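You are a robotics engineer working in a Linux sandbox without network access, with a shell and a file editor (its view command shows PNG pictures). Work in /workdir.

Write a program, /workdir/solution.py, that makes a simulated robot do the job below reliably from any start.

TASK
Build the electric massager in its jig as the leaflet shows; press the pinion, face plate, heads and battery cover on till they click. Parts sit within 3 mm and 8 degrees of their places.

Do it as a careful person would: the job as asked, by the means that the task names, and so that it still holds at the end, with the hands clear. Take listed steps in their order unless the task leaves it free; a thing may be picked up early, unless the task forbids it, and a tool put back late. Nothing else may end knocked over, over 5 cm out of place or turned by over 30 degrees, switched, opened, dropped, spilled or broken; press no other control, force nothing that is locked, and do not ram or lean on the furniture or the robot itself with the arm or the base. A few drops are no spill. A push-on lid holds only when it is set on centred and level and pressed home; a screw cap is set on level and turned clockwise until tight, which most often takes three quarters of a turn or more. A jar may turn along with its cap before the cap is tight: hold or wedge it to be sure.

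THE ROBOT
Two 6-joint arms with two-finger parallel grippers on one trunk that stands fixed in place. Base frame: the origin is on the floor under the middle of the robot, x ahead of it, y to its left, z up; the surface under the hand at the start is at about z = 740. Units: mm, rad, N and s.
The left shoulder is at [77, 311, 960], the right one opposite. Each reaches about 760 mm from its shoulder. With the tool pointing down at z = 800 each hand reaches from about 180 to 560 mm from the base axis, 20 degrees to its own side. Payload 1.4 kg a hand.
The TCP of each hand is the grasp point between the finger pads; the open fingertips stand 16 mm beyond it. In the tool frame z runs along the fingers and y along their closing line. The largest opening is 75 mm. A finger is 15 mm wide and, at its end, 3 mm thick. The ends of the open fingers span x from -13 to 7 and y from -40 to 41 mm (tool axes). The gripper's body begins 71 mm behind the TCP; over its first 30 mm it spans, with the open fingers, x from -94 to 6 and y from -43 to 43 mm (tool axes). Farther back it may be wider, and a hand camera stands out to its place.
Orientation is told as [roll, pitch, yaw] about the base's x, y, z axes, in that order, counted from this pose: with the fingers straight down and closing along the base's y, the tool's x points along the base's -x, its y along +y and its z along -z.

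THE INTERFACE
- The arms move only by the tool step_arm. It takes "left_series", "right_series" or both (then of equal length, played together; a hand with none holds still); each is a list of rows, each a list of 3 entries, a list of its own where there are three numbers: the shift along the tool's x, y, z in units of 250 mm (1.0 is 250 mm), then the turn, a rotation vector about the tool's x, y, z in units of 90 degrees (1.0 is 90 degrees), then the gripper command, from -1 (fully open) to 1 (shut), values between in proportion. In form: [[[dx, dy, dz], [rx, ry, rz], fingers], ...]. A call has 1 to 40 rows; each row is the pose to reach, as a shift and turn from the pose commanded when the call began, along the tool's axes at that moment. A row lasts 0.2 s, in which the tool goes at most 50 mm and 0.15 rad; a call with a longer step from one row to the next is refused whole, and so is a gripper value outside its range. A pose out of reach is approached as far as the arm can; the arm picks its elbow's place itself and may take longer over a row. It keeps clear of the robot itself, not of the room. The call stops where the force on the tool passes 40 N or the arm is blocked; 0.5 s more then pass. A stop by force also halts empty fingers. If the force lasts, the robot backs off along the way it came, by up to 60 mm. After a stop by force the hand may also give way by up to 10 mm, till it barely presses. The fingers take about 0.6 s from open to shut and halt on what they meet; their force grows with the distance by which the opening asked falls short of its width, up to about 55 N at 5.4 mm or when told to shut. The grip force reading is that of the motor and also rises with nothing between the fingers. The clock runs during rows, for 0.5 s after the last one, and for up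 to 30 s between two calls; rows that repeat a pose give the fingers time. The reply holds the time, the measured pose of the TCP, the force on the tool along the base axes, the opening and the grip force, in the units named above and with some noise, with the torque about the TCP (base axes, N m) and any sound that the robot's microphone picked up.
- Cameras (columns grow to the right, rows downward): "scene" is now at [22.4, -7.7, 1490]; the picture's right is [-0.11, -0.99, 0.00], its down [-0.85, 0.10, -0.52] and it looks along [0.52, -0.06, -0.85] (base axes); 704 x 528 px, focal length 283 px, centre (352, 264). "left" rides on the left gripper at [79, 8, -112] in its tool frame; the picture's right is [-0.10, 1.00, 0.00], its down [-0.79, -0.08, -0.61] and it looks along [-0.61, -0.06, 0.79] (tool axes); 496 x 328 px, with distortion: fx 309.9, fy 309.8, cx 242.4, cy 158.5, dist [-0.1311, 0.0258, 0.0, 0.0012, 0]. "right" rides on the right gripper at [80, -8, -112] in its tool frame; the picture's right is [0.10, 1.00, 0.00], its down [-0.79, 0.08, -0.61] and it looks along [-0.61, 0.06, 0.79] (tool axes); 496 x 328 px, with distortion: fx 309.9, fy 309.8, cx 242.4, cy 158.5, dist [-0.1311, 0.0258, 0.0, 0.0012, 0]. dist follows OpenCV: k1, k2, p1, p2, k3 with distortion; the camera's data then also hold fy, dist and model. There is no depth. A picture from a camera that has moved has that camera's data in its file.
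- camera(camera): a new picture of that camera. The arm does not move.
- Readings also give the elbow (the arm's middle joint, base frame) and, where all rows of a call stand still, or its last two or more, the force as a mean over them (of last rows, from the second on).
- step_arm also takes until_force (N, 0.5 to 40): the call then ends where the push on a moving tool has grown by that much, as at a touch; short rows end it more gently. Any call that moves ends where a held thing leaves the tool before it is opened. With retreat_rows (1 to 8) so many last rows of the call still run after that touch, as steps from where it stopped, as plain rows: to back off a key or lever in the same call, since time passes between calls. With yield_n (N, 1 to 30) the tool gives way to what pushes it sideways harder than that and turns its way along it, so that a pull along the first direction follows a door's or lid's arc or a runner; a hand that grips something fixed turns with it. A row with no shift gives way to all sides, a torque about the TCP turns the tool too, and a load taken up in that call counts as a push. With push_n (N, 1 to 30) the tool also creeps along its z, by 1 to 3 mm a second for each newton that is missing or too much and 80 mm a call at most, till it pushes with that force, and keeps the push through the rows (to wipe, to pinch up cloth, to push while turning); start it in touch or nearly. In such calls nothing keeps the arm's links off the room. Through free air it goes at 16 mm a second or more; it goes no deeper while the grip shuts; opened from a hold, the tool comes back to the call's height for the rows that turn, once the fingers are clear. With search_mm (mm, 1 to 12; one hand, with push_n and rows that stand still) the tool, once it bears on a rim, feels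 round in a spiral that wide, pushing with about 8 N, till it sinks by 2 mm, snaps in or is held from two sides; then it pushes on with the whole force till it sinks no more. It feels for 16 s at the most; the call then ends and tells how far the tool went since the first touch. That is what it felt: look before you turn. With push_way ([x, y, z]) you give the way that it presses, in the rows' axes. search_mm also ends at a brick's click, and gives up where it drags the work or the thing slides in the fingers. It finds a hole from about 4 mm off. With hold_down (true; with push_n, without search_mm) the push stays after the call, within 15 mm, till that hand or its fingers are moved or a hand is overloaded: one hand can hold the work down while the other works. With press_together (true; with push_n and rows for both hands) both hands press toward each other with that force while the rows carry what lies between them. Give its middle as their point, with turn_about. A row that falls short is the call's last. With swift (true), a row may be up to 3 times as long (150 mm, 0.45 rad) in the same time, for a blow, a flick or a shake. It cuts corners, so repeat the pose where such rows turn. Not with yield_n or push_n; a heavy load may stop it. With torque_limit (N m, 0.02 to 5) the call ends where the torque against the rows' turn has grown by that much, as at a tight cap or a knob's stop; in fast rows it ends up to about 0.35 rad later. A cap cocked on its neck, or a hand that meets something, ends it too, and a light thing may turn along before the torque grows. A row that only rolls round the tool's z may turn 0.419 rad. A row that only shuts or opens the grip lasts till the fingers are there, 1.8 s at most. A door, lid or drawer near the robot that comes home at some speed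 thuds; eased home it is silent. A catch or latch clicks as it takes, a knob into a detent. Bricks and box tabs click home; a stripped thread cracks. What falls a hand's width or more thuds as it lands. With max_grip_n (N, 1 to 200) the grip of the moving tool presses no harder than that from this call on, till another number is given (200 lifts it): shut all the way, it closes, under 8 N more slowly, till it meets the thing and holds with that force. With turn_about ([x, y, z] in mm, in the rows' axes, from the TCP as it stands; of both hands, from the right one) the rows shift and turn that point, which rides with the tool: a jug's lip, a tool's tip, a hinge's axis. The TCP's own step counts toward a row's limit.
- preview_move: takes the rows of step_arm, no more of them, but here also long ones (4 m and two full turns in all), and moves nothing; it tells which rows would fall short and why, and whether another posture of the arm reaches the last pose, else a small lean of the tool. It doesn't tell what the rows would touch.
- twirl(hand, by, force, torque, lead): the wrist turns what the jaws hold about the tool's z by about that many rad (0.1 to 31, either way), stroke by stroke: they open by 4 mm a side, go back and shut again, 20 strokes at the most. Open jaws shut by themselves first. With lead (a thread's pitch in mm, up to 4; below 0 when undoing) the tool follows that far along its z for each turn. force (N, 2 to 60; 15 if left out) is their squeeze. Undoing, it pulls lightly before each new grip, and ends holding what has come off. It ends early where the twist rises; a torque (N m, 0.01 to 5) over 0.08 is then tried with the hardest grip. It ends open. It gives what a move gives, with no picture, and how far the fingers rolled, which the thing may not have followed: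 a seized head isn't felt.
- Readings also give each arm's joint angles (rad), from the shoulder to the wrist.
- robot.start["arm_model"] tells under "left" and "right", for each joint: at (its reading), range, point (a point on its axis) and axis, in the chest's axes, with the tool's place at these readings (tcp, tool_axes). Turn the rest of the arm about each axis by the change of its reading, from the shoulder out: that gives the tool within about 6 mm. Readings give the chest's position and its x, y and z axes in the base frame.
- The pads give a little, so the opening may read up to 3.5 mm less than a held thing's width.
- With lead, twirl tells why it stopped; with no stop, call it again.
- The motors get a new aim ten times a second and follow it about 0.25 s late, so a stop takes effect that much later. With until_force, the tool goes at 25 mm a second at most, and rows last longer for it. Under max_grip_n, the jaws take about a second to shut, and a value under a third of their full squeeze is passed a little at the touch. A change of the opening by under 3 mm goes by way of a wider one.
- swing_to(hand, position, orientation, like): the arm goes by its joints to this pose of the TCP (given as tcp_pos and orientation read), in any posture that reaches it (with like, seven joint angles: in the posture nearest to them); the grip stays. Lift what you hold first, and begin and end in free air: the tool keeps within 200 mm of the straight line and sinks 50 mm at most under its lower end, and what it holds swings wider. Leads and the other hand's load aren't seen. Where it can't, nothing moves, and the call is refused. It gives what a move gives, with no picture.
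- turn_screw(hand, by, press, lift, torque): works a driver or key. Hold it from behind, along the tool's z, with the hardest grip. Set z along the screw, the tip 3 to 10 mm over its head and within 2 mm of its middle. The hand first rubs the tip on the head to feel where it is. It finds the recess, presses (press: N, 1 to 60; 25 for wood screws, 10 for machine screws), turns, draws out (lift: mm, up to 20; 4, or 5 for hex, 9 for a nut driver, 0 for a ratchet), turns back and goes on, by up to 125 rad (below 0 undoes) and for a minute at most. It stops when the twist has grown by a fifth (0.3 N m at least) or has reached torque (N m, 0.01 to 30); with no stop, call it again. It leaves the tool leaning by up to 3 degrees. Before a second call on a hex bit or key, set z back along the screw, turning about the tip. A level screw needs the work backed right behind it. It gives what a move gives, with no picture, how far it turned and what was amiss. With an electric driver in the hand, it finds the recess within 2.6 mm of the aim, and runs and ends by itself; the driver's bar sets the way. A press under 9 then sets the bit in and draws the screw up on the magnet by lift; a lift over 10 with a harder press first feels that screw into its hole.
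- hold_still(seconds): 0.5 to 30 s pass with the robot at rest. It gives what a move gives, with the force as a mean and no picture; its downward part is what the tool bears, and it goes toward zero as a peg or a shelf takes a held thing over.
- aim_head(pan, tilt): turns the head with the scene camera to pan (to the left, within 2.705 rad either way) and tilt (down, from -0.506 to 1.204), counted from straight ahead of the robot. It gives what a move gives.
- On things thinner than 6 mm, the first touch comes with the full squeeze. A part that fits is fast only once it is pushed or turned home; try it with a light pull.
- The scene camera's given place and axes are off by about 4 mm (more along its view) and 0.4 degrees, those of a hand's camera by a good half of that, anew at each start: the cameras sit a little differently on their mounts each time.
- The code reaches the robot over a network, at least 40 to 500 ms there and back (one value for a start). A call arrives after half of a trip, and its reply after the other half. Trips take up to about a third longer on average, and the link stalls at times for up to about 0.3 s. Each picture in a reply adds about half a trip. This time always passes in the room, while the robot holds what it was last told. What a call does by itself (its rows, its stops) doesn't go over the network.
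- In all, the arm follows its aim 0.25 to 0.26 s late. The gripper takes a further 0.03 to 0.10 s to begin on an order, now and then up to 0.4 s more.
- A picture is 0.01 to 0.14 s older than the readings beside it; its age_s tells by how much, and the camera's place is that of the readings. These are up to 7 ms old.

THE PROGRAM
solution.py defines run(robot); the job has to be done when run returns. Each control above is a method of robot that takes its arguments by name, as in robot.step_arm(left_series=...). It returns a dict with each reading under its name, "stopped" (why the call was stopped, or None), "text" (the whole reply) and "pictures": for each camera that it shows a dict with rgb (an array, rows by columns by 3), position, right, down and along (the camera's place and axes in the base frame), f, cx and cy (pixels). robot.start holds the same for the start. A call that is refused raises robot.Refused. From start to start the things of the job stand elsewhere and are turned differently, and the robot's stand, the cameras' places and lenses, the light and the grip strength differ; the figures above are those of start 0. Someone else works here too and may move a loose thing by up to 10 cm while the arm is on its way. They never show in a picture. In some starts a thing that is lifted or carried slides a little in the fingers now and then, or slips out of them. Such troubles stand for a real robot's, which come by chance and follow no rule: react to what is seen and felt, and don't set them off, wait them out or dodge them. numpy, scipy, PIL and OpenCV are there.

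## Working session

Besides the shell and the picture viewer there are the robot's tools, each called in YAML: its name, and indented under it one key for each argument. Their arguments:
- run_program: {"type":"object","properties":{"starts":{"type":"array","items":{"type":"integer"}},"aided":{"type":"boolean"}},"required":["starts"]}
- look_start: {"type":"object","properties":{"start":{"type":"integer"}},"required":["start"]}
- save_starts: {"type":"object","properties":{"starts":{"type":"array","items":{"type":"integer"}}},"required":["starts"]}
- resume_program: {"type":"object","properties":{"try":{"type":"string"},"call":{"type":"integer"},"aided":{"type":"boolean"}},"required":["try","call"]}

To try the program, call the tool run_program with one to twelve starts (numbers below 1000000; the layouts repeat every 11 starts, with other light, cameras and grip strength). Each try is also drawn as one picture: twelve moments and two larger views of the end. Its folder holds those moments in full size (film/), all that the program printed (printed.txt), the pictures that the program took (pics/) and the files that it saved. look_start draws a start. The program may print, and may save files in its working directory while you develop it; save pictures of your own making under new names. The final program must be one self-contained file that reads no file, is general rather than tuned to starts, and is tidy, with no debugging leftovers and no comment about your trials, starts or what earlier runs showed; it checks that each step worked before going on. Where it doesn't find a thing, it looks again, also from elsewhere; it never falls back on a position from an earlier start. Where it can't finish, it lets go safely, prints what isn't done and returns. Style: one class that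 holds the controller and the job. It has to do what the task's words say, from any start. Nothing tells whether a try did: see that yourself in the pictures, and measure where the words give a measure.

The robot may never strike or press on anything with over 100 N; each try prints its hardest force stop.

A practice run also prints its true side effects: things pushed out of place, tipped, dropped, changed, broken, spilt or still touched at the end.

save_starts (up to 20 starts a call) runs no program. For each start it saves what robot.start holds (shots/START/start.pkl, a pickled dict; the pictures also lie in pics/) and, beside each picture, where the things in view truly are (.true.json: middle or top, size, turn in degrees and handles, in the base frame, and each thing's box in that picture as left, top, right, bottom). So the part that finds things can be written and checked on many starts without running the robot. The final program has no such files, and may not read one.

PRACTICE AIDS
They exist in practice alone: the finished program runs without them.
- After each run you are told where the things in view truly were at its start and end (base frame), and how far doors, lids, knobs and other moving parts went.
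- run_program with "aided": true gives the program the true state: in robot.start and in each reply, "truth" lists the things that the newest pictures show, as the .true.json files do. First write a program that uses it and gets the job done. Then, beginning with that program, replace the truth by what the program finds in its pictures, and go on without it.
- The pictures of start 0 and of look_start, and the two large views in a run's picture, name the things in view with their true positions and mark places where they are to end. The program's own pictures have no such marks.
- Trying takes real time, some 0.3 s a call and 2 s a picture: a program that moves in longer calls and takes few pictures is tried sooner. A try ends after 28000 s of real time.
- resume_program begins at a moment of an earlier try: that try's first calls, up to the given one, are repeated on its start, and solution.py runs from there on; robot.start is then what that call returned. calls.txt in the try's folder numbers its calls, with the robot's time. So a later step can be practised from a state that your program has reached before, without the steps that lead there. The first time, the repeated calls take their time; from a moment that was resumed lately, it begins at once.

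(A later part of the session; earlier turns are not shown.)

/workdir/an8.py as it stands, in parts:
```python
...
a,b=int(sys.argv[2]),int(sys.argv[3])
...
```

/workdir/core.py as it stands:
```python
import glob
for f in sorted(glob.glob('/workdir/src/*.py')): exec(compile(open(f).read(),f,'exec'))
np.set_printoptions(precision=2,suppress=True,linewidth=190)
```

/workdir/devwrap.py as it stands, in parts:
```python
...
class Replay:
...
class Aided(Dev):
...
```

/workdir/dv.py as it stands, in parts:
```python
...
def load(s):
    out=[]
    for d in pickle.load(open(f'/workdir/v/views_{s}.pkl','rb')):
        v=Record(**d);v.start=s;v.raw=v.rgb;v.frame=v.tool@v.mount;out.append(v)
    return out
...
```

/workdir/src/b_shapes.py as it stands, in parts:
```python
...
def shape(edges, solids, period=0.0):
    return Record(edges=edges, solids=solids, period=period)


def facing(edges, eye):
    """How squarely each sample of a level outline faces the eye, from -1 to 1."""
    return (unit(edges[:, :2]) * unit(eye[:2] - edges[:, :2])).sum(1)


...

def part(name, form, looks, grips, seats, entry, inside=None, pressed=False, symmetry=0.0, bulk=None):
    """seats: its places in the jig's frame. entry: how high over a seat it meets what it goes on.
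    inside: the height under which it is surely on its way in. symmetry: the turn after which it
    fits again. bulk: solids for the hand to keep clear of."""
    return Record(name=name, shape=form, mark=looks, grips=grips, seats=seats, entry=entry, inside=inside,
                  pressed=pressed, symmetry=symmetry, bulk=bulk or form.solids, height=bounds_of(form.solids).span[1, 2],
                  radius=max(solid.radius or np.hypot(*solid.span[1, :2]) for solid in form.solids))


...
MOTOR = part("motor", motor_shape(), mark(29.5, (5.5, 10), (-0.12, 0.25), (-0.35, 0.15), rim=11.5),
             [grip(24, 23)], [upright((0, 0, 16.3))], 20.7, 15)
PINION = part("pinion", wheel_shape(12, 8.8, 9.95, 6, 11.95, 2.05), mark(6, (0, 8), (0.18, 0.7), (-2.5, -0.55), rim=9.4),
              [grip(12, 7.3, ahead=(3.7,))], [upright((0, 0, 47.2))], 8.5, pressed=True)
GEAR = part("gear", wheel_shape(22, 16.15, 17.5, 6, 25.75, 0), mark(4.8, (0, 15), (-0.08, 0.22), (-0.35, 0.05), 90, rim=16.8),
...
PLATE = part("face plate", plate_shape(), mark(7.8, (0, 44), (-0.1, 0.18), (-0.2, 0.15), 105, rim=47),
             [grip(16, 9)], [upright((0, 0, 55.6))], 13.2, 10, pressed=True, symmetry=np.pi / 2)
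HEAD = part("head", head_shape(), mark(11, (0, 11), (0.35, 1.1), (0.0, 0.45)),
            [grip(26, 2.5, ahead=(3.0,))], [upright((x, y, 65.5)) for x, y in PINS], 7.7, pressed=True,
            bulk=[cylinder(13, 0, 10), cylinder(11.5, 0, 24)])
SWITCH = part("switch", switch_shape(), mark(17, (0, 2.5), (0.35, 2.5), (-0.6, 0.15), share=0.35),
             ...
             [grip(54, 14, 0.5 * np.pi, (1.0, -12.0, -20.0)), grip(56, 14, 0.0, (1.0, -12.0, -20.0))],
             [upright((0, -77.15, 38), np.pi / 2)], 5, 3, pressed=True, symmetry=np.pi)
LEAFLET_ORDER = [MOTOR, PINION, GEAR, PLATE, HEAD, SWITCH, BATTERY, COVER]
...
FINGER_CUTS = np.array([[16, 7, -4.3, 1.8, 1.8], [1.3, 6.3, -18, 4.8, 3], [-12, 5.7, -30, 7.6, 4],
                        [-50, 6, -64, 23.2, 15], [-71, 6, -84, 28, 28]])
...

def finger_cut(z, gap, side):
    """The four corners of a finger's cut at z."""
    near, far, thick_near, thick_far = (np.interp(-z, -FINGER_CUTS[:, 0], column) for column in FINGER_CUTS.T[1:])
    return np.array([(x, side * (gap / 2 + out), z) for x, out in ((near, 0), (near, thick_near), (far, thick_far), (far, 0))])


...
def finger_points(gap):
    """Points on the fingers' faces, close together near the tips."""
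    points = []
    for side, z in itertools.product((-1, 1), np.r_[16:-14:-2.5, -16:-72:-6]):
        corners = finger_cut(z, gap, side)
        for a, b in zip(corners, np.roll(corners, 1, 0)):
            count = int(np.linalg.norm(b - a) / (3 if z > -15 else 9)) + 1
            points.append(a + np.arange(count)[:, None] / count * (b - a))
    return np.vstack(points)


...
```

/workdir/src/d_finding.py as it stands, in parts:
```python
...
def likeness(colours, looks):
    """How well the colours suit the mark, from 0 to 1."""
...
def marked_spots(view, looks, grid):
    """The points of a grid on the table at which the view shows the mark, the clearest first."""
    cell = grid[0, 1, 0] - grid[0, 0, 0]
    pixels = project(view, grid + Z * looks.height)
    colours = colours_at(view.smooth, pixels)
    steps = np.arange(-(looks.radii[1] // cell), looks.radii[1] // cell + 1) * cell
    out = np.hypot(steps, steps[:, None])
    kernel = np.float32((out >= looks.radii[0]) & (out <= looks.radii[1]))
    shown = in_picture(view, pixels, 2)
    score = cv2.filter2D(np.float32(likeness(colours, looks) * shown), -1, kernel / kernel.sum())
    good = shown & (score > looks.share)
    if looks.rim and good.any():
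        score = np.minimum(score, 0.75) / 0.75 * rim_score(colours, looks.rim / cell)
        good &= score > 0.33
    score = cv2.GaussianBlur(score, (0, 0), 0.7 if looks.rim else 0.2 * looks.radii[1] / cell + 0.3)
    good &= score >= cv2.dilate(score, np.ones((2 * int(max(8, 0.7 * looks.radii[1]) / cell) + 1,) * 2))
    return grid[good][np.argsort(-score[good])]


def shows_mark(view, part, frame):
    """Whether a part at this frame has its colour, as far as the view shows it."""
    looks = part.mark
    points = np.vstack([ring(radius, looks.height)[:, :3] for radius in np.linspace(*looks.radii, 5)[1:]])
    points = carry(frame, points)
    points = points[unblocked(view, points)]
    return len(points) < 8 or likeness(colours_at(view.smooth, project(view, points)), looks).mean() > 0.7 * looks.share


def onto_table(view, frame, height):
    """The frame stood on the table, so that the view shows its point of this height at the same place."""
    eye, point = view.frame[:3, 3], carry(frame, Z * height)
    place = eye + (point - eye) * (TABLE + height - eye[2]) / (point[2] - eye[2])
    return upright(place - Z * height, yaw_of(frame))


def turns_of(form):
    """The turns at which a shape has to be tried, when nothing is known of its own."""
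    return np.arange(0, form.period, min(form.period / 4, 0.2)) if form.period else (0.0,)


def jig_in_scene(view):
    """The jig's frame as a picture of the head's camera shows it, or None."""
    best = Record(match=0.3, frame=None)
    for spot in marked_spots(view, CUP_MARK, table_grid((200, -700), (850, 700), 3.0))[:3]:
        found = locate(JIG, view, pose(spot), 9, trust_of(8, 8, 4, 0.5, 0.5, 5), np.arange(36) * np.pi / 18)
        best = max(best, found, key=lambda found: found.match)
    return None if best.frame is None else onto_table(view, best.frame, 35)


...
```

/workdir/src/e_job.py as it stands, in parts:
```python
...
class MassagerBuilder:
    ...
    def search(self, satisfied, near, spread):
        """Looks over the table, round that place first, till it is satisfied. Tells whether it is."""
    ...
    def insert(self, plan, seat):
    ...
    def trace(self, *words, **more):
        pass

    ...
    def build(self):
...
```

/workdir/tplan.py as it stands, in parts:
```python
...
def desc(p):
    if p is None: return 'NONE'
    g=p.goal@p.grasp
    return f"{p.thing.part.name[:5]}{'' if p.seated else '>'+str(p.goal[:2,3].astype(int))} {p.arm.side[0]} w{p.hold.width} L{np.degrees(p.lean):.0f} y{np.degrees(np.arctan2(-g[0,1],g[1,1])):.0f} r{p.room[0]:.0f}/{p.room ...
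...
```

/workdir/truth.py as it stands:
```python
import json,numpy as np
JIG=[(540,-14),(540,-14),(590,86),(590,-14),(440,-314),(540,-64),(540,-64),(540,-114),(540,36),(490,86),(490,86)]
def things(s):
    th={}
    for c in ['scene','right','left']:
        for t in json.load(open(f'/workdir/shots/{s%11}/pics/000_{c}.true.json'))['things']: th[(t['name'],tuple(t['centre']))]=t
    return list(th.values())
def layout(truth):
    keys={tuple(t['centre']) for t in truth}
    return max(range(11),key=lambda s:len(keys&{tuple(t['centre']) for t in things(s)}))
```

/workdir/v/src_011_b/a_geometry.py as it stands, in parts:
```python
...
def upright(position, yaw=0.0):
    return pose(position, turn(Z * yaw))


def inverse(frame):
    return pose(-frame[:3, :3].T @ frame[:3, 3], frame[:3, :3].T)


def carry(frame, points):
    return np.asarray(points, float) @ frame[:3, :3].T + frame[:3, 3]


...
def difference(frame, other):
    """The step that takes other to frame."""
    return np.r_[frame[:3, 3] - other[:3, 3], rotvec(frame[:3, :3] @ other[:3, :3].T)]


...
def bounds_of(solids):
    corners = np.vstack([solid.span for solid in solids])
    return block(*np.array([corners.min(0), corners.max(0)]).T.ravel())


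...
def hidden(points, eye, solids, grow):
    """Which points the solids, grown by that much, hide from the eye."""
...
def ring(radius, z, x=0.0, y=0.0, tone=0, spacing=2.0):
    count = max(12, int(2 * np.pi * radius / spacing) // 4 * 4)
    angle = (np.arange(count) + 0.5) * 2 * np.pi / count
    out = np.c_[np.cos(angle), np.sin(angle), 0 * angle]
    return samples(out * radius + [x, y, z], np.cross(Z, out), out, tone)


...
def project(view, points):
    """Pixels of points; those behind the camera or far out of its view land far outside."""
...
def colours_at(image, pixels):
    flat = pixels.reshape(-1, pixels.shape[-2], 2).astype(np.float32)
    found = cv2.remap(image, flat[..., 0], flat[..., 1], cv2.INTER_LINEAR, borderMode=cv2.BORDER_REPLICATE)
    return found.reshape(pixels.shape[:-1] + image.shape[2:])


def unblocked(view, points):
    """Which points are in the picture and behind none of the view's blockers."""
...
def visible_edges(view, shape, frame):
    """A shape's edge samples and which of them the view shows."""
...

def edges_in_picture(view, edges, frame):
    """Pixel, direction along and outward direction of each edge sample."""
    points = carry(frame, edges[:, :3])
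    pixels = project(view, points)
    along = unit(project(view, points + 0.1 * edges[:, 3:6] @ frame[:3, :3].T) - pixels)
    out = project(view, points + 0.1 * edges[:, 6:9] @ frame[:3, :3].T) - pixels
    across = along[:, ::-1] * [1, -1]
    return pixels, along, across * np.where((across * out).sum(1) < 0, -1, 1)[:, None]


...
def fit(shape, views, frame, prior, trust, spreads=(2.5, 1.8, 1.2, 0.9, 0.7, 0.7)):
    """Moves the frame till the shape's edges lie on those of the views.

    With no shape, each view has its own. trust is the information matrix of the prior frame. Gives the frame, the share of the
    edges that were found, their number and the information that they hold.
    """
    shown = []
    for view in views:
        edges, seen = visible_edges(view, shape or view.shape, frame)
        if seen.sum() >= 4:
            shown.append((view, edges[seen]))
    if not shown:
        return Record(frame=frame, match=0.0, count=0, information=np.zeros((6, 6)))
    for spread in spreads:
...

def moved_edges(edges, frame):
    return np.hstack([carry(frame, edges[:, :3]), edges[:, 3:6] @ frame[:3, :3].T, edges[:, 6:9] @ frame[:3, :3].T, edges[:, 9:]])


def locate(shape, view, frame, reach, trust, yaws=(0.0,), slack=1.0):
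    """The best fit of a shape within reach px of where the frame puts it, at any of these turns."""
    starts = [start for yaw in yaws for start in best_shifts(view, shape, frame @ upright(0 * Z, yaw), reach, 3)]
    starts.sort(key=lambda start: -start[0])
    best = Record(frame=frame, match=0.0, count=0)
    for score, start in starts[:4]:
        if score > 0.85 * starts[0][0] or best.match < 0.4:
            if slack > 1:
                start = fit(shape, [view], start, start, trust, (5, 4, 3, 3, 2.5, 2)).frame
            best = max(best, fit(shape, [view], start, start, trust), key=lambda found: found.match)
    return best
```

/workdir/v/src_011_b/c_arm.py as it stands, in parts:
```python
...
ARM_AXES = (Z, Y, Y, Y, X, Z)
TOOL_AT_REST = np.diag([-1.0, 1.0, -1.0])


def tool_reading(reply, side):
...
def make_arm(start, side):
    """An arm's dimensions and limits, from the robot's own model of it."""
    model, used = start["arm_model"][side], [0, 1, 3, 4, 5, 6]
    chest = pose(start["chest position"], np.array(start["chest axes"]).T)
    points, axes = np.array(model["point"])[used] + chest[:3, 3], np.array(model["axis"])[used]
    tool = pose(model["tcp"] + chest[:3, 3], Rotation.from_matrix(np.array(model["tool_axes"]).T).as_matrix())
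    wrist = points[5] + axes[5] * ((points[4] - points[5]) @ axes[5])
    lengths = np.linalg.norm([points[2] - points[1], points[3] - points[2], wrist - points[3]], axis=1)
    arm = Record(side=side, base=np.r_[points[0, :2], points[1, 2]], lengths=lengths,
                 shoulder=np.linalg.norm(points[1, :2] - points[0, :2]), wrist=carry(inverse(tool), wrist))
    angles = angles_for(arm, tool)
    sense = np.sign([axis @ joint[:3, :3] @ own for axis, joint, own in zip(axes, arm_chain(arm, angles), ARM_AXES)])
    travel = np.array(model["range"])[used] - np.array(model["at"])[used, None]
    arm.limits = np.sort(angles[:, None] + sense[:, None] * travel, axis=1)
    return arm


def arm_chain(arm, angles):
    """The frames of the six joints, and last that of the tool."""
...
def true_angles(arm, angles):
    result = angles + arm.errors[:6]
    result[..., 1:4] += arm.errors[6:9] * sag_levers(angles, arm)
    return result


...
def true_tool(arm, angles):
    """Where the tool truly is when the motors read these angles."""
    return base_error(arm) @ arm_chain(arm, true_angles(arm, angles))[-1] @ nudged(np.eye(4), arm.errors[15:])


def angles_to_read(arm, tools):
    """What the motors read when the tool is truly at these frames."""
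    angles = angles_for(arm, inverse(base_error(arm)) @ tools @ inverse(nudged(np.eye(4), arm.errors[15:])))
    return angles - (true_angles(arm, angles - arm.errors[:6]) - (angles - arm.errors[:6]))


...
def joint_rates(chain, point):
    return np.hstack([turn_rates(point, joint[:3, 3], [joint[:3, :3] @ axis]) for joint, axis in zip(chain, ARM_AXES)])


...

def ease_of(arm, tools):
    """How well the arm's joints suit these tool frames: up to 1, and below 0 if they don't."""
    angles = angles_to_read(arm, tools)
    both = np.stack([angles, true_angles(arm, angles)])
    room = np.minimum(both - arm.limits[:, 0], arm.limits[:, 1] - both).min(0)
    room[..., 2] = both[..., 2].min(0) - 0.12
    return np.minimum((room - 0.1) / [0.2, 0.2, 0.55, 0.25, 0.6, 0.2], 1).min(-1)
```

```bash
cd /workdir && for s in 15 17 20 21 22 14; do echo == $s; grep -E 'SETBACK|INCOMPLETE|FAILED|lay out|DRAG|TIPPED|FALSE' runs/011_start$s/trace.txt | cut -c1-230 | head -8; done; python3 - <<'E'
import re
for s in (13,17,19):
    L=open(f'/workdir/runs/011_start{s}/trace.txt').read().split('\n')
    i=[k for k,l in enumerate(L) if 'PLAN switch True' in l][0]
    print(s);print('\n'.join(l[:120] for l in L[i:i+45] if re.search('align|lowered|urged|shift|home|PLAN',l)))
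E
```

```text
== 15
 17 t47 INCOMPLETE None 74.9  | right hand out of reach, approached as far as the arm can: row 8 (row 8: the arm would meet the robot's body; short by 7.0 mm and 0.035 rad)
== 17
 39 t87 lay out battery True False 
 63 t128 SETBACK the pinion isn't gripped well 
 68 t134 SETBACK the pinion isn't where it was 
 84 t159 SETBACK the pinion isn't gripped well 
288 t513 FAILED battery 
== 20
 93 t193 INCOMPLETE None 23.8  | left hand out of reach, approached as far as the arm can: row 2 (row 2: the arm would meet the robot's body; short by 5.0 mm and 0.0 rad)
 95 t194 INCOMPLETE None 23.8  | left hand out of reach, approached as far as the arm can: row 2 (row 2: the arm would meet the robot's body; short by 8.0 mm and 0.017 rad)
 97 t196 INCOMPLETE None 23.8  | left hand out of reach, approached as far as the arm can: row 2 (row 2: the arm would meet the robot's body; short by 8.0 mm and 0.017 rad)
 99 t197 INCOMPLETE None 23.8  | left hand out of reach, approached as far as the arm can: row 2 (row 2: the arm would meet the robot's body; short by 9.0 mm and 0.017 rad)
101 t198 SETBACK the gear isn't gripped well 
153 t296 SETBACK the gear won't go in 
254 t492 FAILED gear 
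== 21
271 t574 SETBACK the battery isn't where it was 
280 t591 SETBACK the battery isn't where it was 
289 t607 SETBACK the battery isn't where it was 
298 t623 SETBACK the battery isn't where it was 
307 t639 SETBACK the battery isn't where it was 
316 t656 SETBACK the battery isn't where it was 
325 t672 SETBACK the battery isn't where it was 
328 t677 FAILED battery 
== 22
238 t436 SETBACK the head won't go in 
410 t746 SETBACK the battery cover won't go in 
468 t864 FAILED battery cover 
== 14
146 t310 DRAG [-0.99 -0.14 0.00] 100 0.74 
156 t339 SETBACK the face plate isn't where it was 
161 t349 DRAG [-0.99 -0.14 0.00] 100 0.74 
170 t370 SETBACK the face plate isn't where it was 
175 t380 DRAG [-0.99 -0.14 0.00] 100 0.74 
184 t401 SETBACK the face plate isn't where it was 
189 t411 DRAG [-0.99 -0.14 0.00] 100 0.74 
198 t432 SETBACK the face plate isn't where it was 
13
307 t664 PLAN switch True left 16 40.0 [1.0 1.0] [9.6 3.1] 2.4 [411.1 40.7] [592.5 24.2] 
320 t695 align [1.9 0.51 26.1 -0.62 -0.09 0.82] 
322 t698 align [1.2 0.89 9.6 -0.47 -0.08 -0.45] 
323 t703 lowered [2.6 -2.2 3.9 -0.15 -0.58 -0.03] [0.90 -0.40 3.1]  
324 t705 urged [4.2 -2.8 4.1 -0.28 -0.98 -0.07] [-0.50 0.40 2.6]  
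325 t705 depth shift -0.59 
325 t705 align [2.9 -3.1 4.8 -0.37 -0.86 -0.23] 
326 t710 lowered [2.6 -3.4 4.9 -0.37 -0.86 -0.23] [0.70 -0.50 2.6]  
327 t711 urged [3.8 -4.1 4.9 -0.60 -1.1 -0.18] [0.10 0.50 3.2]  
328 t711 depth shift -0.13 
328 t711 align [3.6 -4.4 5.0 -0.34 -1.5 -0.30] 
329 t716 lowered [2.4 -3.1 4.6 -0.20 -0.65 -0.03] [-1.1 1.4 2.1]  
330 t718 urged [3.9 -4.2 4.6 -0.52 -1.0 0.06] [-0.10 0.40 2.6]  
331 t718 depth shift -0.78 
331 t718 align [4.2 -3.5 4.7 -0.85 -0.80 0.05] 
332 t723 lowered [2.7 -2.2 5.2 -0.31 -0.70 -0.08] [-0.50 1.3 2.0]  
333 t724 urged [4.5 -3.0 5.0 -0.54 -1.2 0.04] [0.70 0.50 3.2]  
334 t724 depth shift -0.45 
334 t724 align [4.0 -3.5 4.9 0.46 -0.98 0.15] 
335 t729 lowered [2.6 -3.2 4.9 -0.19 -0.70 0.05] [-0.20 1.1 1.8]  
336 t731 urged [4.2 -4.8 4.9 -0.42 -1.2 0.04] [-0.30 0.10 3.6]  
337 t731 depth shift -0.23 
337 t731 align [4.1 -4.4 4.9 -1.2 -1.6 -0.35] 
338 t736 lowered [2.5 -2.8 4.5 -0.38 -0.58 -0.03] [-1.4 2.0 1.9]  
339 t737 urged [3.0 -3.2 4.6 -0.42 -0.70 -0.13] [-0.20 0.90 3.2]  
340 t737 depth shift -0.71 
340 t737 align [3.4 -3.1 4.8 -0.54 -0.73 0.34] 
17
262 t469 PLAN switch True right 42 40.0 [0.96 1.0] [9.0 3.1] 2.3 [460.0 180.0] [542.0 -124.8] 
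269 t483 align [3.4 0.82 23.6 -0.40 -0.17 0.35] 
271 t486 align [1.3 -1.8 6.4 0.23 -0.11 -0.31] 
273 t489 align [1.3 -2.2 8.8 -0.31 0.06 -0.21] 
275 t492 align [-0.09 -0.38 7.7 -0.11 -0.10 -0.21] 
276 t496 lowered [0.92 0.49 3.8 0.17 -0.25 0.07] [0.10 -0.70 4.3]  
277 t497 urged [1.2 0.58 3.5 0.17 -0.38 0.08] [0.90 -1.1 5.2]  
278 t497 depth shift -1.5 
278 t497 align [1.1 -0.16 4.5 0.22 -0.30 -0.03] 
279 t502 lowered [0.88 0.22 4.7 0.18 -0.03 -0.15] [1.7 -0.30 4.2]  
280 t503 urged [1.1 0.45 4.4 0.29 -0.04 -0.21] [1.4 -0.80 3.3]  
281 t503 depth shift -1.7 
281 t503 align [1.1 -0.00 4.5 0.16 -0.06 -0.21] 
282 t507 lowered [0.78 0.32 4.6 -0.01 0.00 -0.17] [0.10 -0.30 3.6]  
283 t508 urged [0.31 0.71 0.59 0.11 0.08 -0.22] [-1.9 0.10 2.7]  
284 t509 home [0.41 0.90 0.19 0.11 0.08 -0.22] [-1.1 -1.5 6.6]  
19
271 t542 PLAN switch True left 16 40.0 [1.0 0.99] [9.0 3.1] 2.3 [540.0 232.0] [541.9 -25.4] 
279 t563 align [-0.39 0.31 25.1 -0.25 0.12 0.72] 
281 t566 align [1.4 0.50 10.3 -0.51 0.11 -0.66] 
282 t570 lowered [2.9 -1.0 4.3 -0.52 -0.44 0.26] [0.70 -0.80 1.8]  
283 t572 urged [3.9 -1.8 4.0 -0.67 -0.72 0.28] [-1.6 1.0 2.4]  
284 t572 depth shift -1.7 
284 t572 align [1.2 -2.2 4.4 -0.03 -0.76 0.37] 
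285 t576 lowered [1.6 -2.2 4.3 -0.40 -0.38 0.07] [0.00 -0.10 1.4]  
286 t578 urged [3.9 -4.1 4.5 -0.82 -1.1 0.06] [0.30 0.10 2.4]  
287 t578 depth shift -0.85 
287 t578 align [4.4 -4.8 4.7 -1.7 -1.4 -0.06] 
288 t582 lowered [1.4 -0.91 3.7 -0.10 -0.47 0.15] [0.20 0.00 2.3]  
289 t584 urged [2.0 -0.44 0.19 -0.19 -0.64 0.15] [0.00 0.00 3.0]  
290 t585 home [2.2 -0.85 0.14 -0.19 -0.75 0.16] [-0.70 0.10 3.6]  
294 t590 PLAN battery True left 18 35.0 [1.0 0.91] [11.4 1.8] 2.1 [621.0 326.0] [541.7 -2.4] 
305 t611 align [-1.5 1.8 23.4 -0.02 0.38 1.1] 
307 t615 align [-0.11 0.84 6.9 0.29 -0.38 -0.07] 
308 t619 lowered [0.82 -1.4 3.2 -0.15 -0.21 -0.15] [0.40 -0.30 2.4]  
309 t620 urged [2.4 -0.83 2.6 -0.06 -0.66 -0.00] [0.40 0.00 2.3]  
310 t620 depth shift -3.4 
310 t620 align [0.30 -1.0 4.0 -0.38 -0.71 -0.32] 
311 t625 lowered [0.57 -0.55 0.21 -0.03 -0.08 -0.19] [-1.3 1.2 1.4]  
312 t626 home [1.5 -0.76 0.33 -0.14 -0.30 -0.12] [-1.1 -0.10 2.3]  
316 t631 PLAN battery cover True right 56 40.0 [1.0 0.86] [14.5 8.6] 2.5 [384.0 -140.0] [541.8 -13.4] 
```

```bash
cd /workdir && cat an8.py; cat > an16.py <<'E'
# per-joint landing errors of every descend, replayed with the code of run 011
import sys,glob,importlib
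sys.path.insert(0,'/workdir/v/old');from devwrap import *
out=[]
for f in sorted(glob.glob('/workdir/runs/011_*')):
    class R(Replay):
        def __getattr__(s,name):
            g=Replay.__getattr__(s,name)
            def call(**kw): s.last=g(**kw);return s.last
            return call
    r=R(f);b=Aided(r);b.trace=lambda *a,**k:None;pf=b.play_free
    def my(arm,course,gain=.3):
        a0=arm.angles.copy();res=pf(arm,course,gain)
        if gain>.5: out.append(dict(f=f[-2:],n=r.n,side=arm.side,a0=a0,course=np.array(course),got=arm.angles.copy(),aim=arm.aim.copy(),held=bool(arm.held),miss=difference(true_tool(arm,arm.angles),true_tool(arm,course[-1]))))
        return res
    b.play_free=my
    try: b.build()
    except Exception as e: print(f,repr(e)[:50])
pickle.dump(out,open('/workdir/v/desc.pkl','wb'));print(len(out))
E
mkdir -p v/old && cp devwrap.py truth.py v/old/ && sed 's#/workdir/src/#/workdir/v/src_011/#' core.py > v/old/core.py && cd v/old && cp ../../an16.py . && time OMP_NUM_THREADS=1 python3 an16.py
```

```text
import sys
from devwrap import *
prev=None
a,b=int(sys.argv[2]),int(sys.argv[3])
for n,(name,kw,r) in enumerate(records(sys.argv[1])):
    if name=='start': prev=r;continue
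    if name!='step_arm': continue
    side='left' if 'left_series' in kw else 'right'
    if a<=n<=b:
        rows=kw[side+'_series'];T0=tool_reading(prev,side);T1=tool_reading(r,side)
        want=T0[:3,:3]@(np.array(rows[-1][0])*250)
        print(n,side[0],len(rows),{k:v for k,v in kw.items() if 'series' not in k and k!='push_way'},'asked',want.round(1),'got',(T1[:3,3]-T0[:3,3]).round(1),'F',r[side+'_contact_force'],r['stopped'])
        extra=[l for l in r['text'].split('\n') if not l.startswith(('left','right','time_s','chest','head pan'))]
        if extra: print('     ',' / '.join(extra)[:300])
    prev=r
FAILED head
done
FAILED face plate
/workdir/runs/011_start15 Setback('the right arm was stopped on its way')
FAILED head
FAILED battery
done
done
FAILED gear
FAILED battery
FAILED battery cover
392
real	4m52.374s
user	4m50.226s
sys	0m9.049s
```

```bash
cd /workdir && cat > an17.py <<'E'
import pickle,numpy as np
np.set_printoptions(precision=1,suppress=True,linewidth=200)
D=pickle.load(open('v/desc.pkl','rb'))
D=[d for d in D if np.abs(d['aim']-d['got']).max()<.04]
E=np.array([(d['got']-d['course'][-1])*1000 for d in D]);L=np.array([(d['aim']-d['got'])*1000 for d in D])
run=np.array([(d['course'][-1]-d['course'][-8])*1000 for d in D]);M=np.array([d['miss'][:3] for d in D])
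print(len(D),'miss sd',M.std(0),'p50/90/99',np.percentile(np.linalg.norm(M,axis=1),[50,90,99]))
for j in range(6):
    s=np.sign(run[:,j]);print('joint',j,'err sd',E[:,j].std().round(1))
    for lo,hi in((0,6),(6,10),(10,16),(16,25),(25,40),(40,200)):
        k=(abs(run[:,j])>=lo)&(abs(run[:,j])<hi)
        if k.sum()>3: print('    run',lo,hi,k.sum(),'err along',(E[k,j]*s[k]).mean().round(1),'sd',(E[k,j]*s[k]).std().round(1),'lag',(L[k,j]*s[k]).mean().round(1),L[k,j].__mul__(s[k]).std().round(1))
for i in np.argsort(-np.linalg.norm(M,axis=1))[:14]: print(D[i]['f'],D[i]['n'],D[i]['side'][0],M[i],'err',E[i],'run',run[i],'lag',L[i],'q',D[i]['got'][1:4])
E
python3 an17.py
```

```text
383 miss sd [1.3 0.9 4.1] p50/90/99 [ 1.5  2.9 22.9]
joint 0 err sd 2.1
    run 6 10 383 err along 0.3 sd 2.1 lag 3.3 1.8
joint 1 err sd 15.4
    run 10 16 13 err along -1.0 sd 5.3 lag 16.1 6.2
    run 16 25 104 err along -0.3 sd 4.6 lag 14.0 4.5
    run 25 40 176 err along -0.4 sd 3.8 lag 14.8 4.1
    run 40 200 90 err along -5.2 sd 30.6 lag 10.9 4.2
joint 2 err sd 7.7
    run 6 10 14 err along -2.6 sd 13.4 lag 3.5 7.9
    run 10 16 43 err along 1.8 sd 4.3 lag 5.6 5.4
    run 16 25 173 err along 1.0 sd 5.2 lag 5.9 5.2
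    run 25 40 66 err along -3.3 sd 11.0 lag 5.9 5.9
    run 40 200 87 err along -1.7 sd 7.8 lag 9.0 8.4
joint 3 err sd 20.8
    run 25 40 4 err along -2.6 sd 2.8 lag 18.5 1.9
    run 40 200 379 err along -2.6 sd 20.9 lag 9.2 6.1
joint 4 err sd 3.2
    run 10 16 383 err along -0.3 sd 3.2 lag 7.9 3.1
joint 5 err sd 3.4
    run 10 16 383 err along 0.0 sd 3.4 lag 7.0 2.6
20 95 l [-5.3 -2.  34.6] err [ -13.3 -147.9  -39.3  196.6    2.3  -21.1] run [ -7.6  71.7  25.6 -93.9 -14.2 -14.6] lag [0. 0. 0. 0. 0. 0.] q [0.1 2.3 0.5]
20 97 l [-5.4 -1.9 34.5] err [ -13.2 -147.8  -38.7  195.8    2.3  -21. ] run [ -7.6  71.7  25.6 -93.9 -14.2 -14.6] lag [0. 0. 0. 0. 0. 0.] q [0.1 2.3 0.5]
20 99 l [-5.4 -1.9 34.4] err [ -12.7 -147.3  -39.   196.2    3.2  -20.7] run [ -7.6  71.7  25.6 -93.9 -14.2 -14.6] lag [0. 0. 0. 0. 0. 0.] q [0.1 2.3 0.5]
20 93 l [-4.7 -2.2 33.9] err [ -12.7 -142.9  -40.9  193.     2.5  -20.4] run [ -7.6  71.6  25.9 -94.1 -14.2 -14.6] lag [0. 0. 0. 0. 0. 0.] q [0.1 2.3 0.5]
22 251 r [ 8.3  3.9 18.3] err [  2.4 -15.  -27.9  -1.4  18.6  -2.4] run [  7.2  16.   48.4 -61.3  14.1  14.2] lag [ 1.2 32.7 30.8 -5.3 -7.6  9.9] q [1.  0.7 0.9]
12 257 r [ 7.5  2.4 16.8] err [  0.  -20.8 -12.9  -8.8  15.9  -3.8] run [  7.2  17.8  45.5 -60.3  14.1  14.2] lag [ 2.4 33.6 23.9  1.6 -7.9 10. ] q [0.9 0.8 0.8]
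22 373 r [ 2.5  1.2 14.7] err [ -0.7 -18.3 -21.9  25.7  -3.1   1.3] run [  7.2  21.2  39.  -57.3  14.   14.2] lag [  3.   32.8  28.6 -35.9  12.2   5.8] q [1.  0.7 1.1]
13 152 l [ 5.   0.4 10.4] err [ -0.4  -4.1 -18.9   0.4  -1.7  -0.2] run [ -7.1  35.2   7.4 -39.6 -14.1 -14.1] lag [ -5.    6.9  10.9 -17.1  -4.7  -3.8] q [1.4 0.3 0.6]
13 150 l [4.6 2.5 6.4] err [  1.9   6.8 -26.6  -0.6  -4.4  -0.1] run [ -7.1  35.3   7.2 -39.5 -14.1 -14.1] lag [ -6.2   0.1  16.  -16.4  -4.7  -3.9] q [1.4 0.3 0.6]
12 301 r [-6.4  0.7 -2.2] err [ -2.6   2.6   7.3  12.4 -10.7  -0.6] run [  7.2  47.3  17.1 -61.5  14.   14.2] lag [  5.   18.    7.4 -13.2   9.1   9. ] q [0.6 1.8 0.5]
13 77 l [ 2.9 -0.3  5.4] err [  0.9  -9.5   6.7 -13.9   2.1  -1.8] run [ -7.1  33.8  11.4 -42.3 -14.1 -14.1] lag [-5.5 24.4 -3.3  0.6 -7.9 -4.9] q [1.3 0.5 0.6]
13 154 l [ 3.5 -0.7  4.5] err [ -0.5   6.6 -23.8   4.3   4.3   0.4] run [ -7.1  35.2   7.4 -39.6 -14.1 -14.1] lag [ -4.7  -1.3  15.8 -21.2  -9.7  -4.2] q [1.4 0.3 0.6]
22 274 r [-4.6 -0.9 -2.3] err [-0.4  6.4  0.6 13.1 -5.9 -0.2] run [  7.3  64.3  18.8 -79.9  14.   14.4] lag [  3.8  14.1  10.3 -16.1  10.8   9.8] q [0.4 2.2 0.4]
20 107 l [-2.5  1.2 -4. ] err [ -0.9  14.    7.5 -14.1  -2.7  -2.4] run [ -7.6  73.2  26.  -96.2 -14.2 -14.6] lag [-2.5 -3.4 -4.5  8.3 -3.6 -5.2] q [0.2 2.4 0.2]
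```

```bash
cd /workdir && grep -A32 'PLAN switch True' runs/011_start22/trace.txt | cut -c1-150 | head -34; grep -A30 'PLAN gear' runs/011_start20/trace.txt | sed -n '18,62p' | cut -c1-130
```

```text
323 t581 PLAN switch True left 16 40.0 [1.0 0.85] [9.0 3.1] 2.2 [430.0 409.0] [542.1 -75.3] 
326 t591 sight 0.62 132 [2.0 -1.4 0.65 0.15 0.05 -0.58] 
328 t594 sight 0.53 112 [-0.33 0.58 0.27 0.03 0.10 0.29] 
328 t594 grasp miss [1.6 1.7 1.6 0.11 -0.49 0.20] 
330 t597 sight 0.53 117 [-0.98 1.2 0.34 0.03 0.05 -0.20] 
330 t597 grasp miss [-1.4 2.3 -0.29 -0.03 0.07 -0.30] 
332 t601 sight 0.52 116 [-0.07 -0.08 -0.37 -0.01 0.01 0.39] 
332 t601 grasp miss [-0.01 1.5 0.06 0.04 -0.12 0.52] 
333 t602 gripped 14.8 55.8 
335 t608 held 0.67 0.57 0.57 [0.22 0.08 0.11 0.08 -0.46 0.01] [0.37 0.23 0.27 -0.18 0.09 0.25] 
335 t608 align [2.1 1.3 25.4 -0.24 -0.29 1.6] 
337 t611 held 0.58 0.56 0.49 [1.9 -0.20 -0.62 -0.10 0.54 0.17] [0.67 0.27 0.55 -0.13 0.44 0.26] 
337 t611 align [2.3 -0.74 11.1 -0.54 0.39 -0.54] 
339 t614 held 0.56 0.62 0.56 [0.54 0.06 0.64 -0.21 -2.2 0.34] [0.09 0.12 -0.78 -0.09 -0.13 0.25] 
339 t614 align [-1.0 1.7 5.5 0.04 -0.24 0.02] 
340 t619 lowered [1.1 -1.7 2.8 -0.42 -0.53 0.11] [-4.9 4.6 0.70]  
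341 t620 home [2.5 -3.0 2.8 -0.71 -0.88 0.07] [-1.4 1.7 1.9]  
345 t624 rests at [0.09 -4.0 3.5 -0.28 0.49 0.82] 0.43 
345 t624 PLAN battery True left 18 35.0 [1.0 0.84] [11.4 1.8] 2.0 [462.0 242.0] [542.0 -52.2] 
347 t629 sight 0.74 104 [1.4 3.6 -0.31 0.13 -0.05 -0.13] 
349 t632 sight 0.77 104 [0.23 -0.64 -0.11 0.10 -0.04 -0.36] 
349 t632 grasp miss [1.2 -0.69 -0.45 -0.11 0.14 -0.58] 
350 t634 gripped 16.6 55.3 
352 t639 held 0.60 0.65 0.65 [-0.48 0.01 0.19 -0.04 0.06 0.01] [-0.09 -0.02 0.33 0.10 -0.08 -0.12] 
352 t639 align [-2.2 2.2 18.0 0.12 0.10 1.5] 
354 t642 held 0.59 0.68 0.67 [-0.33 0.00 0.13 0.08 0.06 -0.10] [-0.11 -0.00 0.37 0.08 -0.01 -0.16] 
354 t642 align [0.65 -1.6 12.7 -0.10 -0.17 -0.19] 
355 t646 lowered [1.2 -0.93 2.8 -0.04 -0.42 0.17] [-0.20 0.00 2.6]  
356 t647 home [1.8 -0.48 -0.86 0.15 -0.54 0.30] [-0.30 -0.10 4.4]  
360 t651 rests at [1.6 -0.39 -0.56 0.07 -0.39 0.53] 0.84 
360 t651 PLAN battery cover True right 56 35.0 [1.0 1.0] [14.4 8.5] 2.8 [413.0 -169.0] [542.1 -63.3] 
363 t662 sight 0.79 169 [1.00 -2.1 1.6 -0.23 0.15 -0.14] 
365 t665 sight 0.67 169 [-0.25 0.12 -0.46 0.05 0.01 0.29] 
 95 t194 INCOMPLETE None 23.8  | left hand out of reach, approached as far as the arm can: row 2 (row 2: the arm would meet the ro
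 96 t194 sight 0.87 147 [-0.02 -0.07 0.03 0.03 0.04 -0.04] 
 96 t194 grasp miss [5.2 1.7 -34.4 0.27 -0.38 -0.25] 
 97 t196 INCOMPLETE None 23.8  | left hand out of reach, approached as far as the arm can: row 2 (row 2: the arm would meet the ro
 98 t196 sight 0.88 147 [0.02 0.10 -0.02 0.05 -0.00 0.03] 
 98 t196 grasp miss [5.4 1.7 -34.4 0.26 -0.39 -0.25] 
 99 t197 INCOMPLETE None 23.8  | left hand out of reach, approached as far as the arm can: row 2 (row 2: the arm would meet the ro
100 t197 sight 0.87 147 [0.08 -0.05 0.05 0.02 0.02 0.05] 
100 t197 grasp miss [5.5 1.6 -34.3 0.26 -0.40 -0.25] 
101 t198 gripped 0.00 44.3 
101 t198 SETBACK the gear isn't gripped well 
104 t203 PLAN gear True left 12 25.0 [1.0 1.0] [13.8 6.0] 3.0 [299.1 185.8] [510.0 96.2] 
106 t208 sight 0.90 150 [-2.8 -3.1 0.51 0.05 0.02 0.00] 
108 t212 sight 0.83 130 [-0.02 -0.83 0.34 0.01 -0.10 -0.09] 
108 t212 grasp miss [2.3 -1.6 4.3 -0.31 -0.39 -0.08] 
110 t215 sight 0.86 137 [-0.02 0.16 -0.20 0.01 -0.00 0.07] 
110 t215 grasp miss [0.98 0.29 -0.00 -0.10 -0.42 0.20] 
111 t217 gripped 10.7 57.9 
113 t221 held 0.70 0.76 0.76 [-0.09 -0.00 -0.06 0.19 0.08 -0.38] [-0.25 -0.00 0.31 0.06 -0.06 0.38] 
113 t221 align [-0.10 -2.7 39.8 0.10 -0.63 -0.00] 
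115 t224 held 0.78 0.79 0.79 [0.02 0.14 0.10 0.06 -0.01 -0.02] [-0.28 0.04 0.41 0.01 -0.02 0.02] 
115 t224 align [-0.39 -0.63 20.9 -0.10 -0.03 -0.00] 
116 t228 lowered [1.2 -2.3 20.2 -0.39 -0.50 -0.17] [0.50 0.10 5.8]  
117 t229 urged [1.7 -2.1 19.8 -0.27 -0.52 -0.17] [1.2 -0.50 8.7]  
118 t229 held 0.77 0.78 0.77 [-0.01 0.07 0.04 0.14 -0.00 -0.05] [-0.30 -0.03 0.32 0.10 -0.02 0.06] 
118 t229 depth shift 6.2 
118 t229 align [1.2 -3.8 18.9 -0.28 -0.62 0.00] 
119 t233 lowered [2.1 -3.1 19.4 -0.43 -0.70 -0.23] [2.8 0.20 6.5]  
120 t234 urged [2.7 -3.4 19.0 -0.46 -0.85 -0.16] [1.1 -0.80 7.6]  
121 t234 held 0.79 0.82 0.80 [-0.02 0.01 -0.03 0.20 -0.01 0.04] [-0.24 0.03 0.36 0.11 -0.06 -0.04] 
121 t234 depth shift 6.2 
121 t234 align [2.4 -4.1 18.9 -0.40 -0.91 -0.00] 
122 t239 lowered [1.9 -1.9 19.3 -0.24 -0.68 -0.11] [0.90 0.00 4.7]  
123 t240 urged [2.4 -2.4 18.8 -0.26 -0.78 0.05] [2.6 0.30 8.9]  
124 t240 held 0.79 0.84 0.83 [0.02 0.11 0.03 0.21 -0.10 0.03] [-0.27 0.03 0.37 0.04 -0.03 -0.02] 
124 t240 depth shift 6.1 
124 t240 align [2.1 -1.6 18.8 -0.38 -0.69 0.00] 
125 t244 lowered [0.79 -0.49 18.8 0.08 -0.51 0.16] [2.9 -0.40 8.0]  
126 t246 urged [1.1 -0.39 18.5 0.09 -0.51 0.27] [2.1 -0.30 8.4]  
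127 t246 held 0.81 0.82 0.83 [0.00 0.05 0.02 0.08 -0.10 -0.02] [-0.26 0.10 0.41 0.07 -0.01 0.02] 
127 t246 depth shift 6.0 
127 t246 align [1.6 0.50 18.8 0.18 -0.48 0.00] 
--
158 t301 PLAN gear True left 12 25.0 [1.0 1.0] [15.0 6.0] 3.0 [434.0 351.0] [510.0 96.2] 
160 t305 sight 0.79 150 [2.9 0.04 -2.0 0.16 -0.07 5.3] 
```

```bash
cd /workdir && python3 - <<'E'
p='src/a_geometry.py';s=open(p).read()
s=s.replace('''def edges_in_picture(''','''def shown_share(view, shape, frame):
    """How much of the side that a shape turns to the camera the view shows."""
    edges, seen = visible_edges(view, shape, frame)
    return seen.sum() / (~hidden(edges[:, :3], carry(inverse(frame), view.frame[:3, 3]), shape.solids, -0.35)).sum()


def edges_in_picture(''')
s=s.replace('''    With no shape, each view has its own. trust is the information matrix of the prior frame. Gives the frame, the share of the
    edges that were found, their number and the information that they hold.
''','''    With no shape, each view has its own. trust is the information matrix of the prior frame.
    Gives the frame, the share of the edges that were found, their number and their information.
''')
a=s.index('def moved_edges');b=s.index('def locate');s=s[:a]+s[b:]
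open(p,'w').write(s)

p='src/b_shapes.py';s=open(p).read()
s=s.replace('''def part(name, form, looks, grips, seats, entry, inside=None, pressed=False, symmetry=0.0, bulk=None):
    """seats: its places in the jig's frame. entry: how high over a seat it meets what it goes on.
    inside: the height under which it is surely on its way in. symmetry: the turn after which it
    fits again. bulk: solids for the hand to keep clear of."""
    return Record(name=name, shape=form, mark=looks, grips=grips, seats=seats, entry=entry, inside=inside,
                  pressed=pressed, symmetry=symmetry, bulk=bulk or form.solids, height=bounds_of(form.solids).span[1, 2],
''','''def part(name, form, looks, grips, seats, entry, inside, clear=None, press_at=None, symmetry=0.0, bulk=None):
    """seats: its places in the jig's frame. entry: how high over a seat it meets what it goes on.
    inside: the height under which it is surely on its way in. clear: the height over which it may
    move sideways. press_at: where a fingertip can press it, if it has to click. symmetry: the turn
    after which it fits again. bulk: solids for the hand to keep clear of."""
    return Record(name=name, shape=form, mark=looks, grips=grips, seats=seats, entry=entry, inside=inside,
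                  clear=clear or entry, press_at=press_at, symmetry=symmetry, bulk=bulk or form.solids,
                  height=bounds_of(form.solids).span[1, 2],
''')
s=s.replace("[upright((0, 0, 47.2))], 8.5, pressed=True)","[upright((0, 0, 47.2))], 8.5, 6, press_at=(0, 0, 12))")
s=s.replace("13.2, 10, pressed=True,","13.2, 10, press_at=(0, 0, 19),")
s=s.replace("7.7, pressed=True,\n            bulk","7.7, 5.2, press_at=(0, 0, 23),\n            bulk")
s=s.replace("5, 3, pressed=True,","5, 3, clear=22, press_at=(0, 14, 20.8),")
s=s.replace('''def finger_cut(z, gap, side):
    """The four corners of a finger's cut at z."""
    near, far, thick_near, thick_far = (np.interp(-z, -FINGER_CUTS[:, 0], column) for column in FINGER_CUTS.T[1:])
''','''def finger_cut(z, gap, side, cuts=FINGER_CUTS):
    """The four corners of a finger's cut at z."""
    near, far, thick_near, thick_far = (np.interp(-z, -cuts[:, 0], column) for column in cuts.T[1:])
''')
s=s.replace('''    """Points on the fingers' faces, close together near the tips."""''','''    """Points on the fingers' convex hulls, close together near the tips."""''')
s=s.replace("corners = finger_cut(z, gap, side)\n","corners = finger_cut(z, gap, side, FINGER_CUTS[[0, 3, 4]] + [0, 0, 0, 0.7, 0.7])\n")
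s=s.replace('''def facing(''','''def tooth_turns(form):
    """The turns at which a toothed shape has to be tried."""
    return np.arange(4) * form.period / 4 if 0 < form.period < 1 else (0.0,)


def facing(''')
open(p,'w').write(s)

p='src/c_arm.py';s=open(p).read()
s=s.replace('''TOOL_AT_REST = np.diag([-1.0, 1.0, -1.0])
''','''TOOL_AT_REST = np.diag([-1.0, 1.0, -1.0])
STIFFNESS = np.array([80, 80, 80, 12, 12, 12]) * 1000.0
''')
s=s.replace('''    arm.limits = np.sort(angles[:, None] + sense[:, None] * travel, axis=1)
''','''    arm.limits = np.sort(angles[:, None] + sense[:, None] * travel, axis=1)
    arm.limits[2, 0] = max(arm.limits[2, 0], 0.02)
''')
a=s.index('def ease_of')
s=s[:a]+'''def strain(arm, angles, point):
    """How far past these angles the motors must aim for each newton that a point of the tool bears down."""
    chain = arm_chain(arm, angles)
    return -joint_rates(chain, carry(chain[-1], point))[2] / STIFFNESS


def ease_of(arm, tools):
    """How well these tool frames suit the arm: up to 1, and below 0 if its joints are at their
    ends or its camera comes near the robot's body."""
    angles = angles_to_read(arm, tools)
    both = np.stack([angles, true_angles(arm, angles)])
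    room = np.minimum(both - arm.limits[:, 0], arm.limits[:, 1] - both).min(0)
    room[..., 2] = both[..., 2].min(0) - 0.12
    camera = (tools @ arm.mount)[..., :3, 3]
    from_body = np.minimum(np.linalg.norm((camera - arm.base)[..., :2], axis=-1) - 115,
                           np.maximum(camera[..., 0] - 200, camera[..., 2] - 945))
    return np.minimum(((room - 0.1) / [0.2, 0.2, 0.55, 0.25, 0.6, 0.2]).min(-1), from_body / 25).clip(max=1)
'''
open(p,'w').write(s)

p='src/d_finding.py';s=open(p).read()
s=s.replace("good &= score > 0.33","good &= score > 0.45")
a=s.index('def shows_mark');b=s.index('def onto_table')
s=s[:a]+'''def ring_colours(view, frame, radii, height):
    """The colours of level rings round a frame's axis, as far as the view shows them."""
    points = carry(frame, np.vstack([ring(radius, height)[:, :3] for radius in radii]))
    return colours_at(view.smooth, project(view, points))[unblocked(view, points)]


def shows_mark(view, part, frame):
    """Whether a part at this frame has its colours. The grey motor is told by its brass collar."""
    looks = part.mark
    colours = ring_colours(view, frame, np.linspace(*looks.radii, 5)[1:], looks.height)
    if len(colours) < 8:
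        return True
    collar = ring_colours(view, frame, [3.2], 30)
    if part is MOTOR and len(collar) > 5:
        warmth = [np.median(np.log((rgb[:, 0] + 8) / (rgb[:, 2] + 8))) for rgb in (collar, colours)]
        return warmth[0] > warmth[1] + 0.13
    return likeness(colours, looks).mean() > 0.6 * looks.share


'''+s[b:]
a=s.index('def turns_of');b=s.index('def jig_in_scene');s=s[:a]+s[b:]
open(p,'w').write(s)
E
python3 - <<'E'
import sys;sys.path.insert(0,'/workdir')
import os;os.chdir('/workdir')
from devwrap import *
st=pickle.load(open('shots/0/start.pkl','rb'));a=make_arm(st,'left');print(a.base,a.lengths,a.shoulder,a.wrist,a.limits)
E
```

```text
[ 59.8 300.1 960.1] [263.99 252.31  73.99] 19.9972498109115 [ -44.03    0.05 -166.32] [[-3.02  2.58]
 [-1.54  2.06]
 [ 0.02  2.81]
 [-1.3   1.78]
 [-1.54  1.54]
 [-2.06  2.06]]
```

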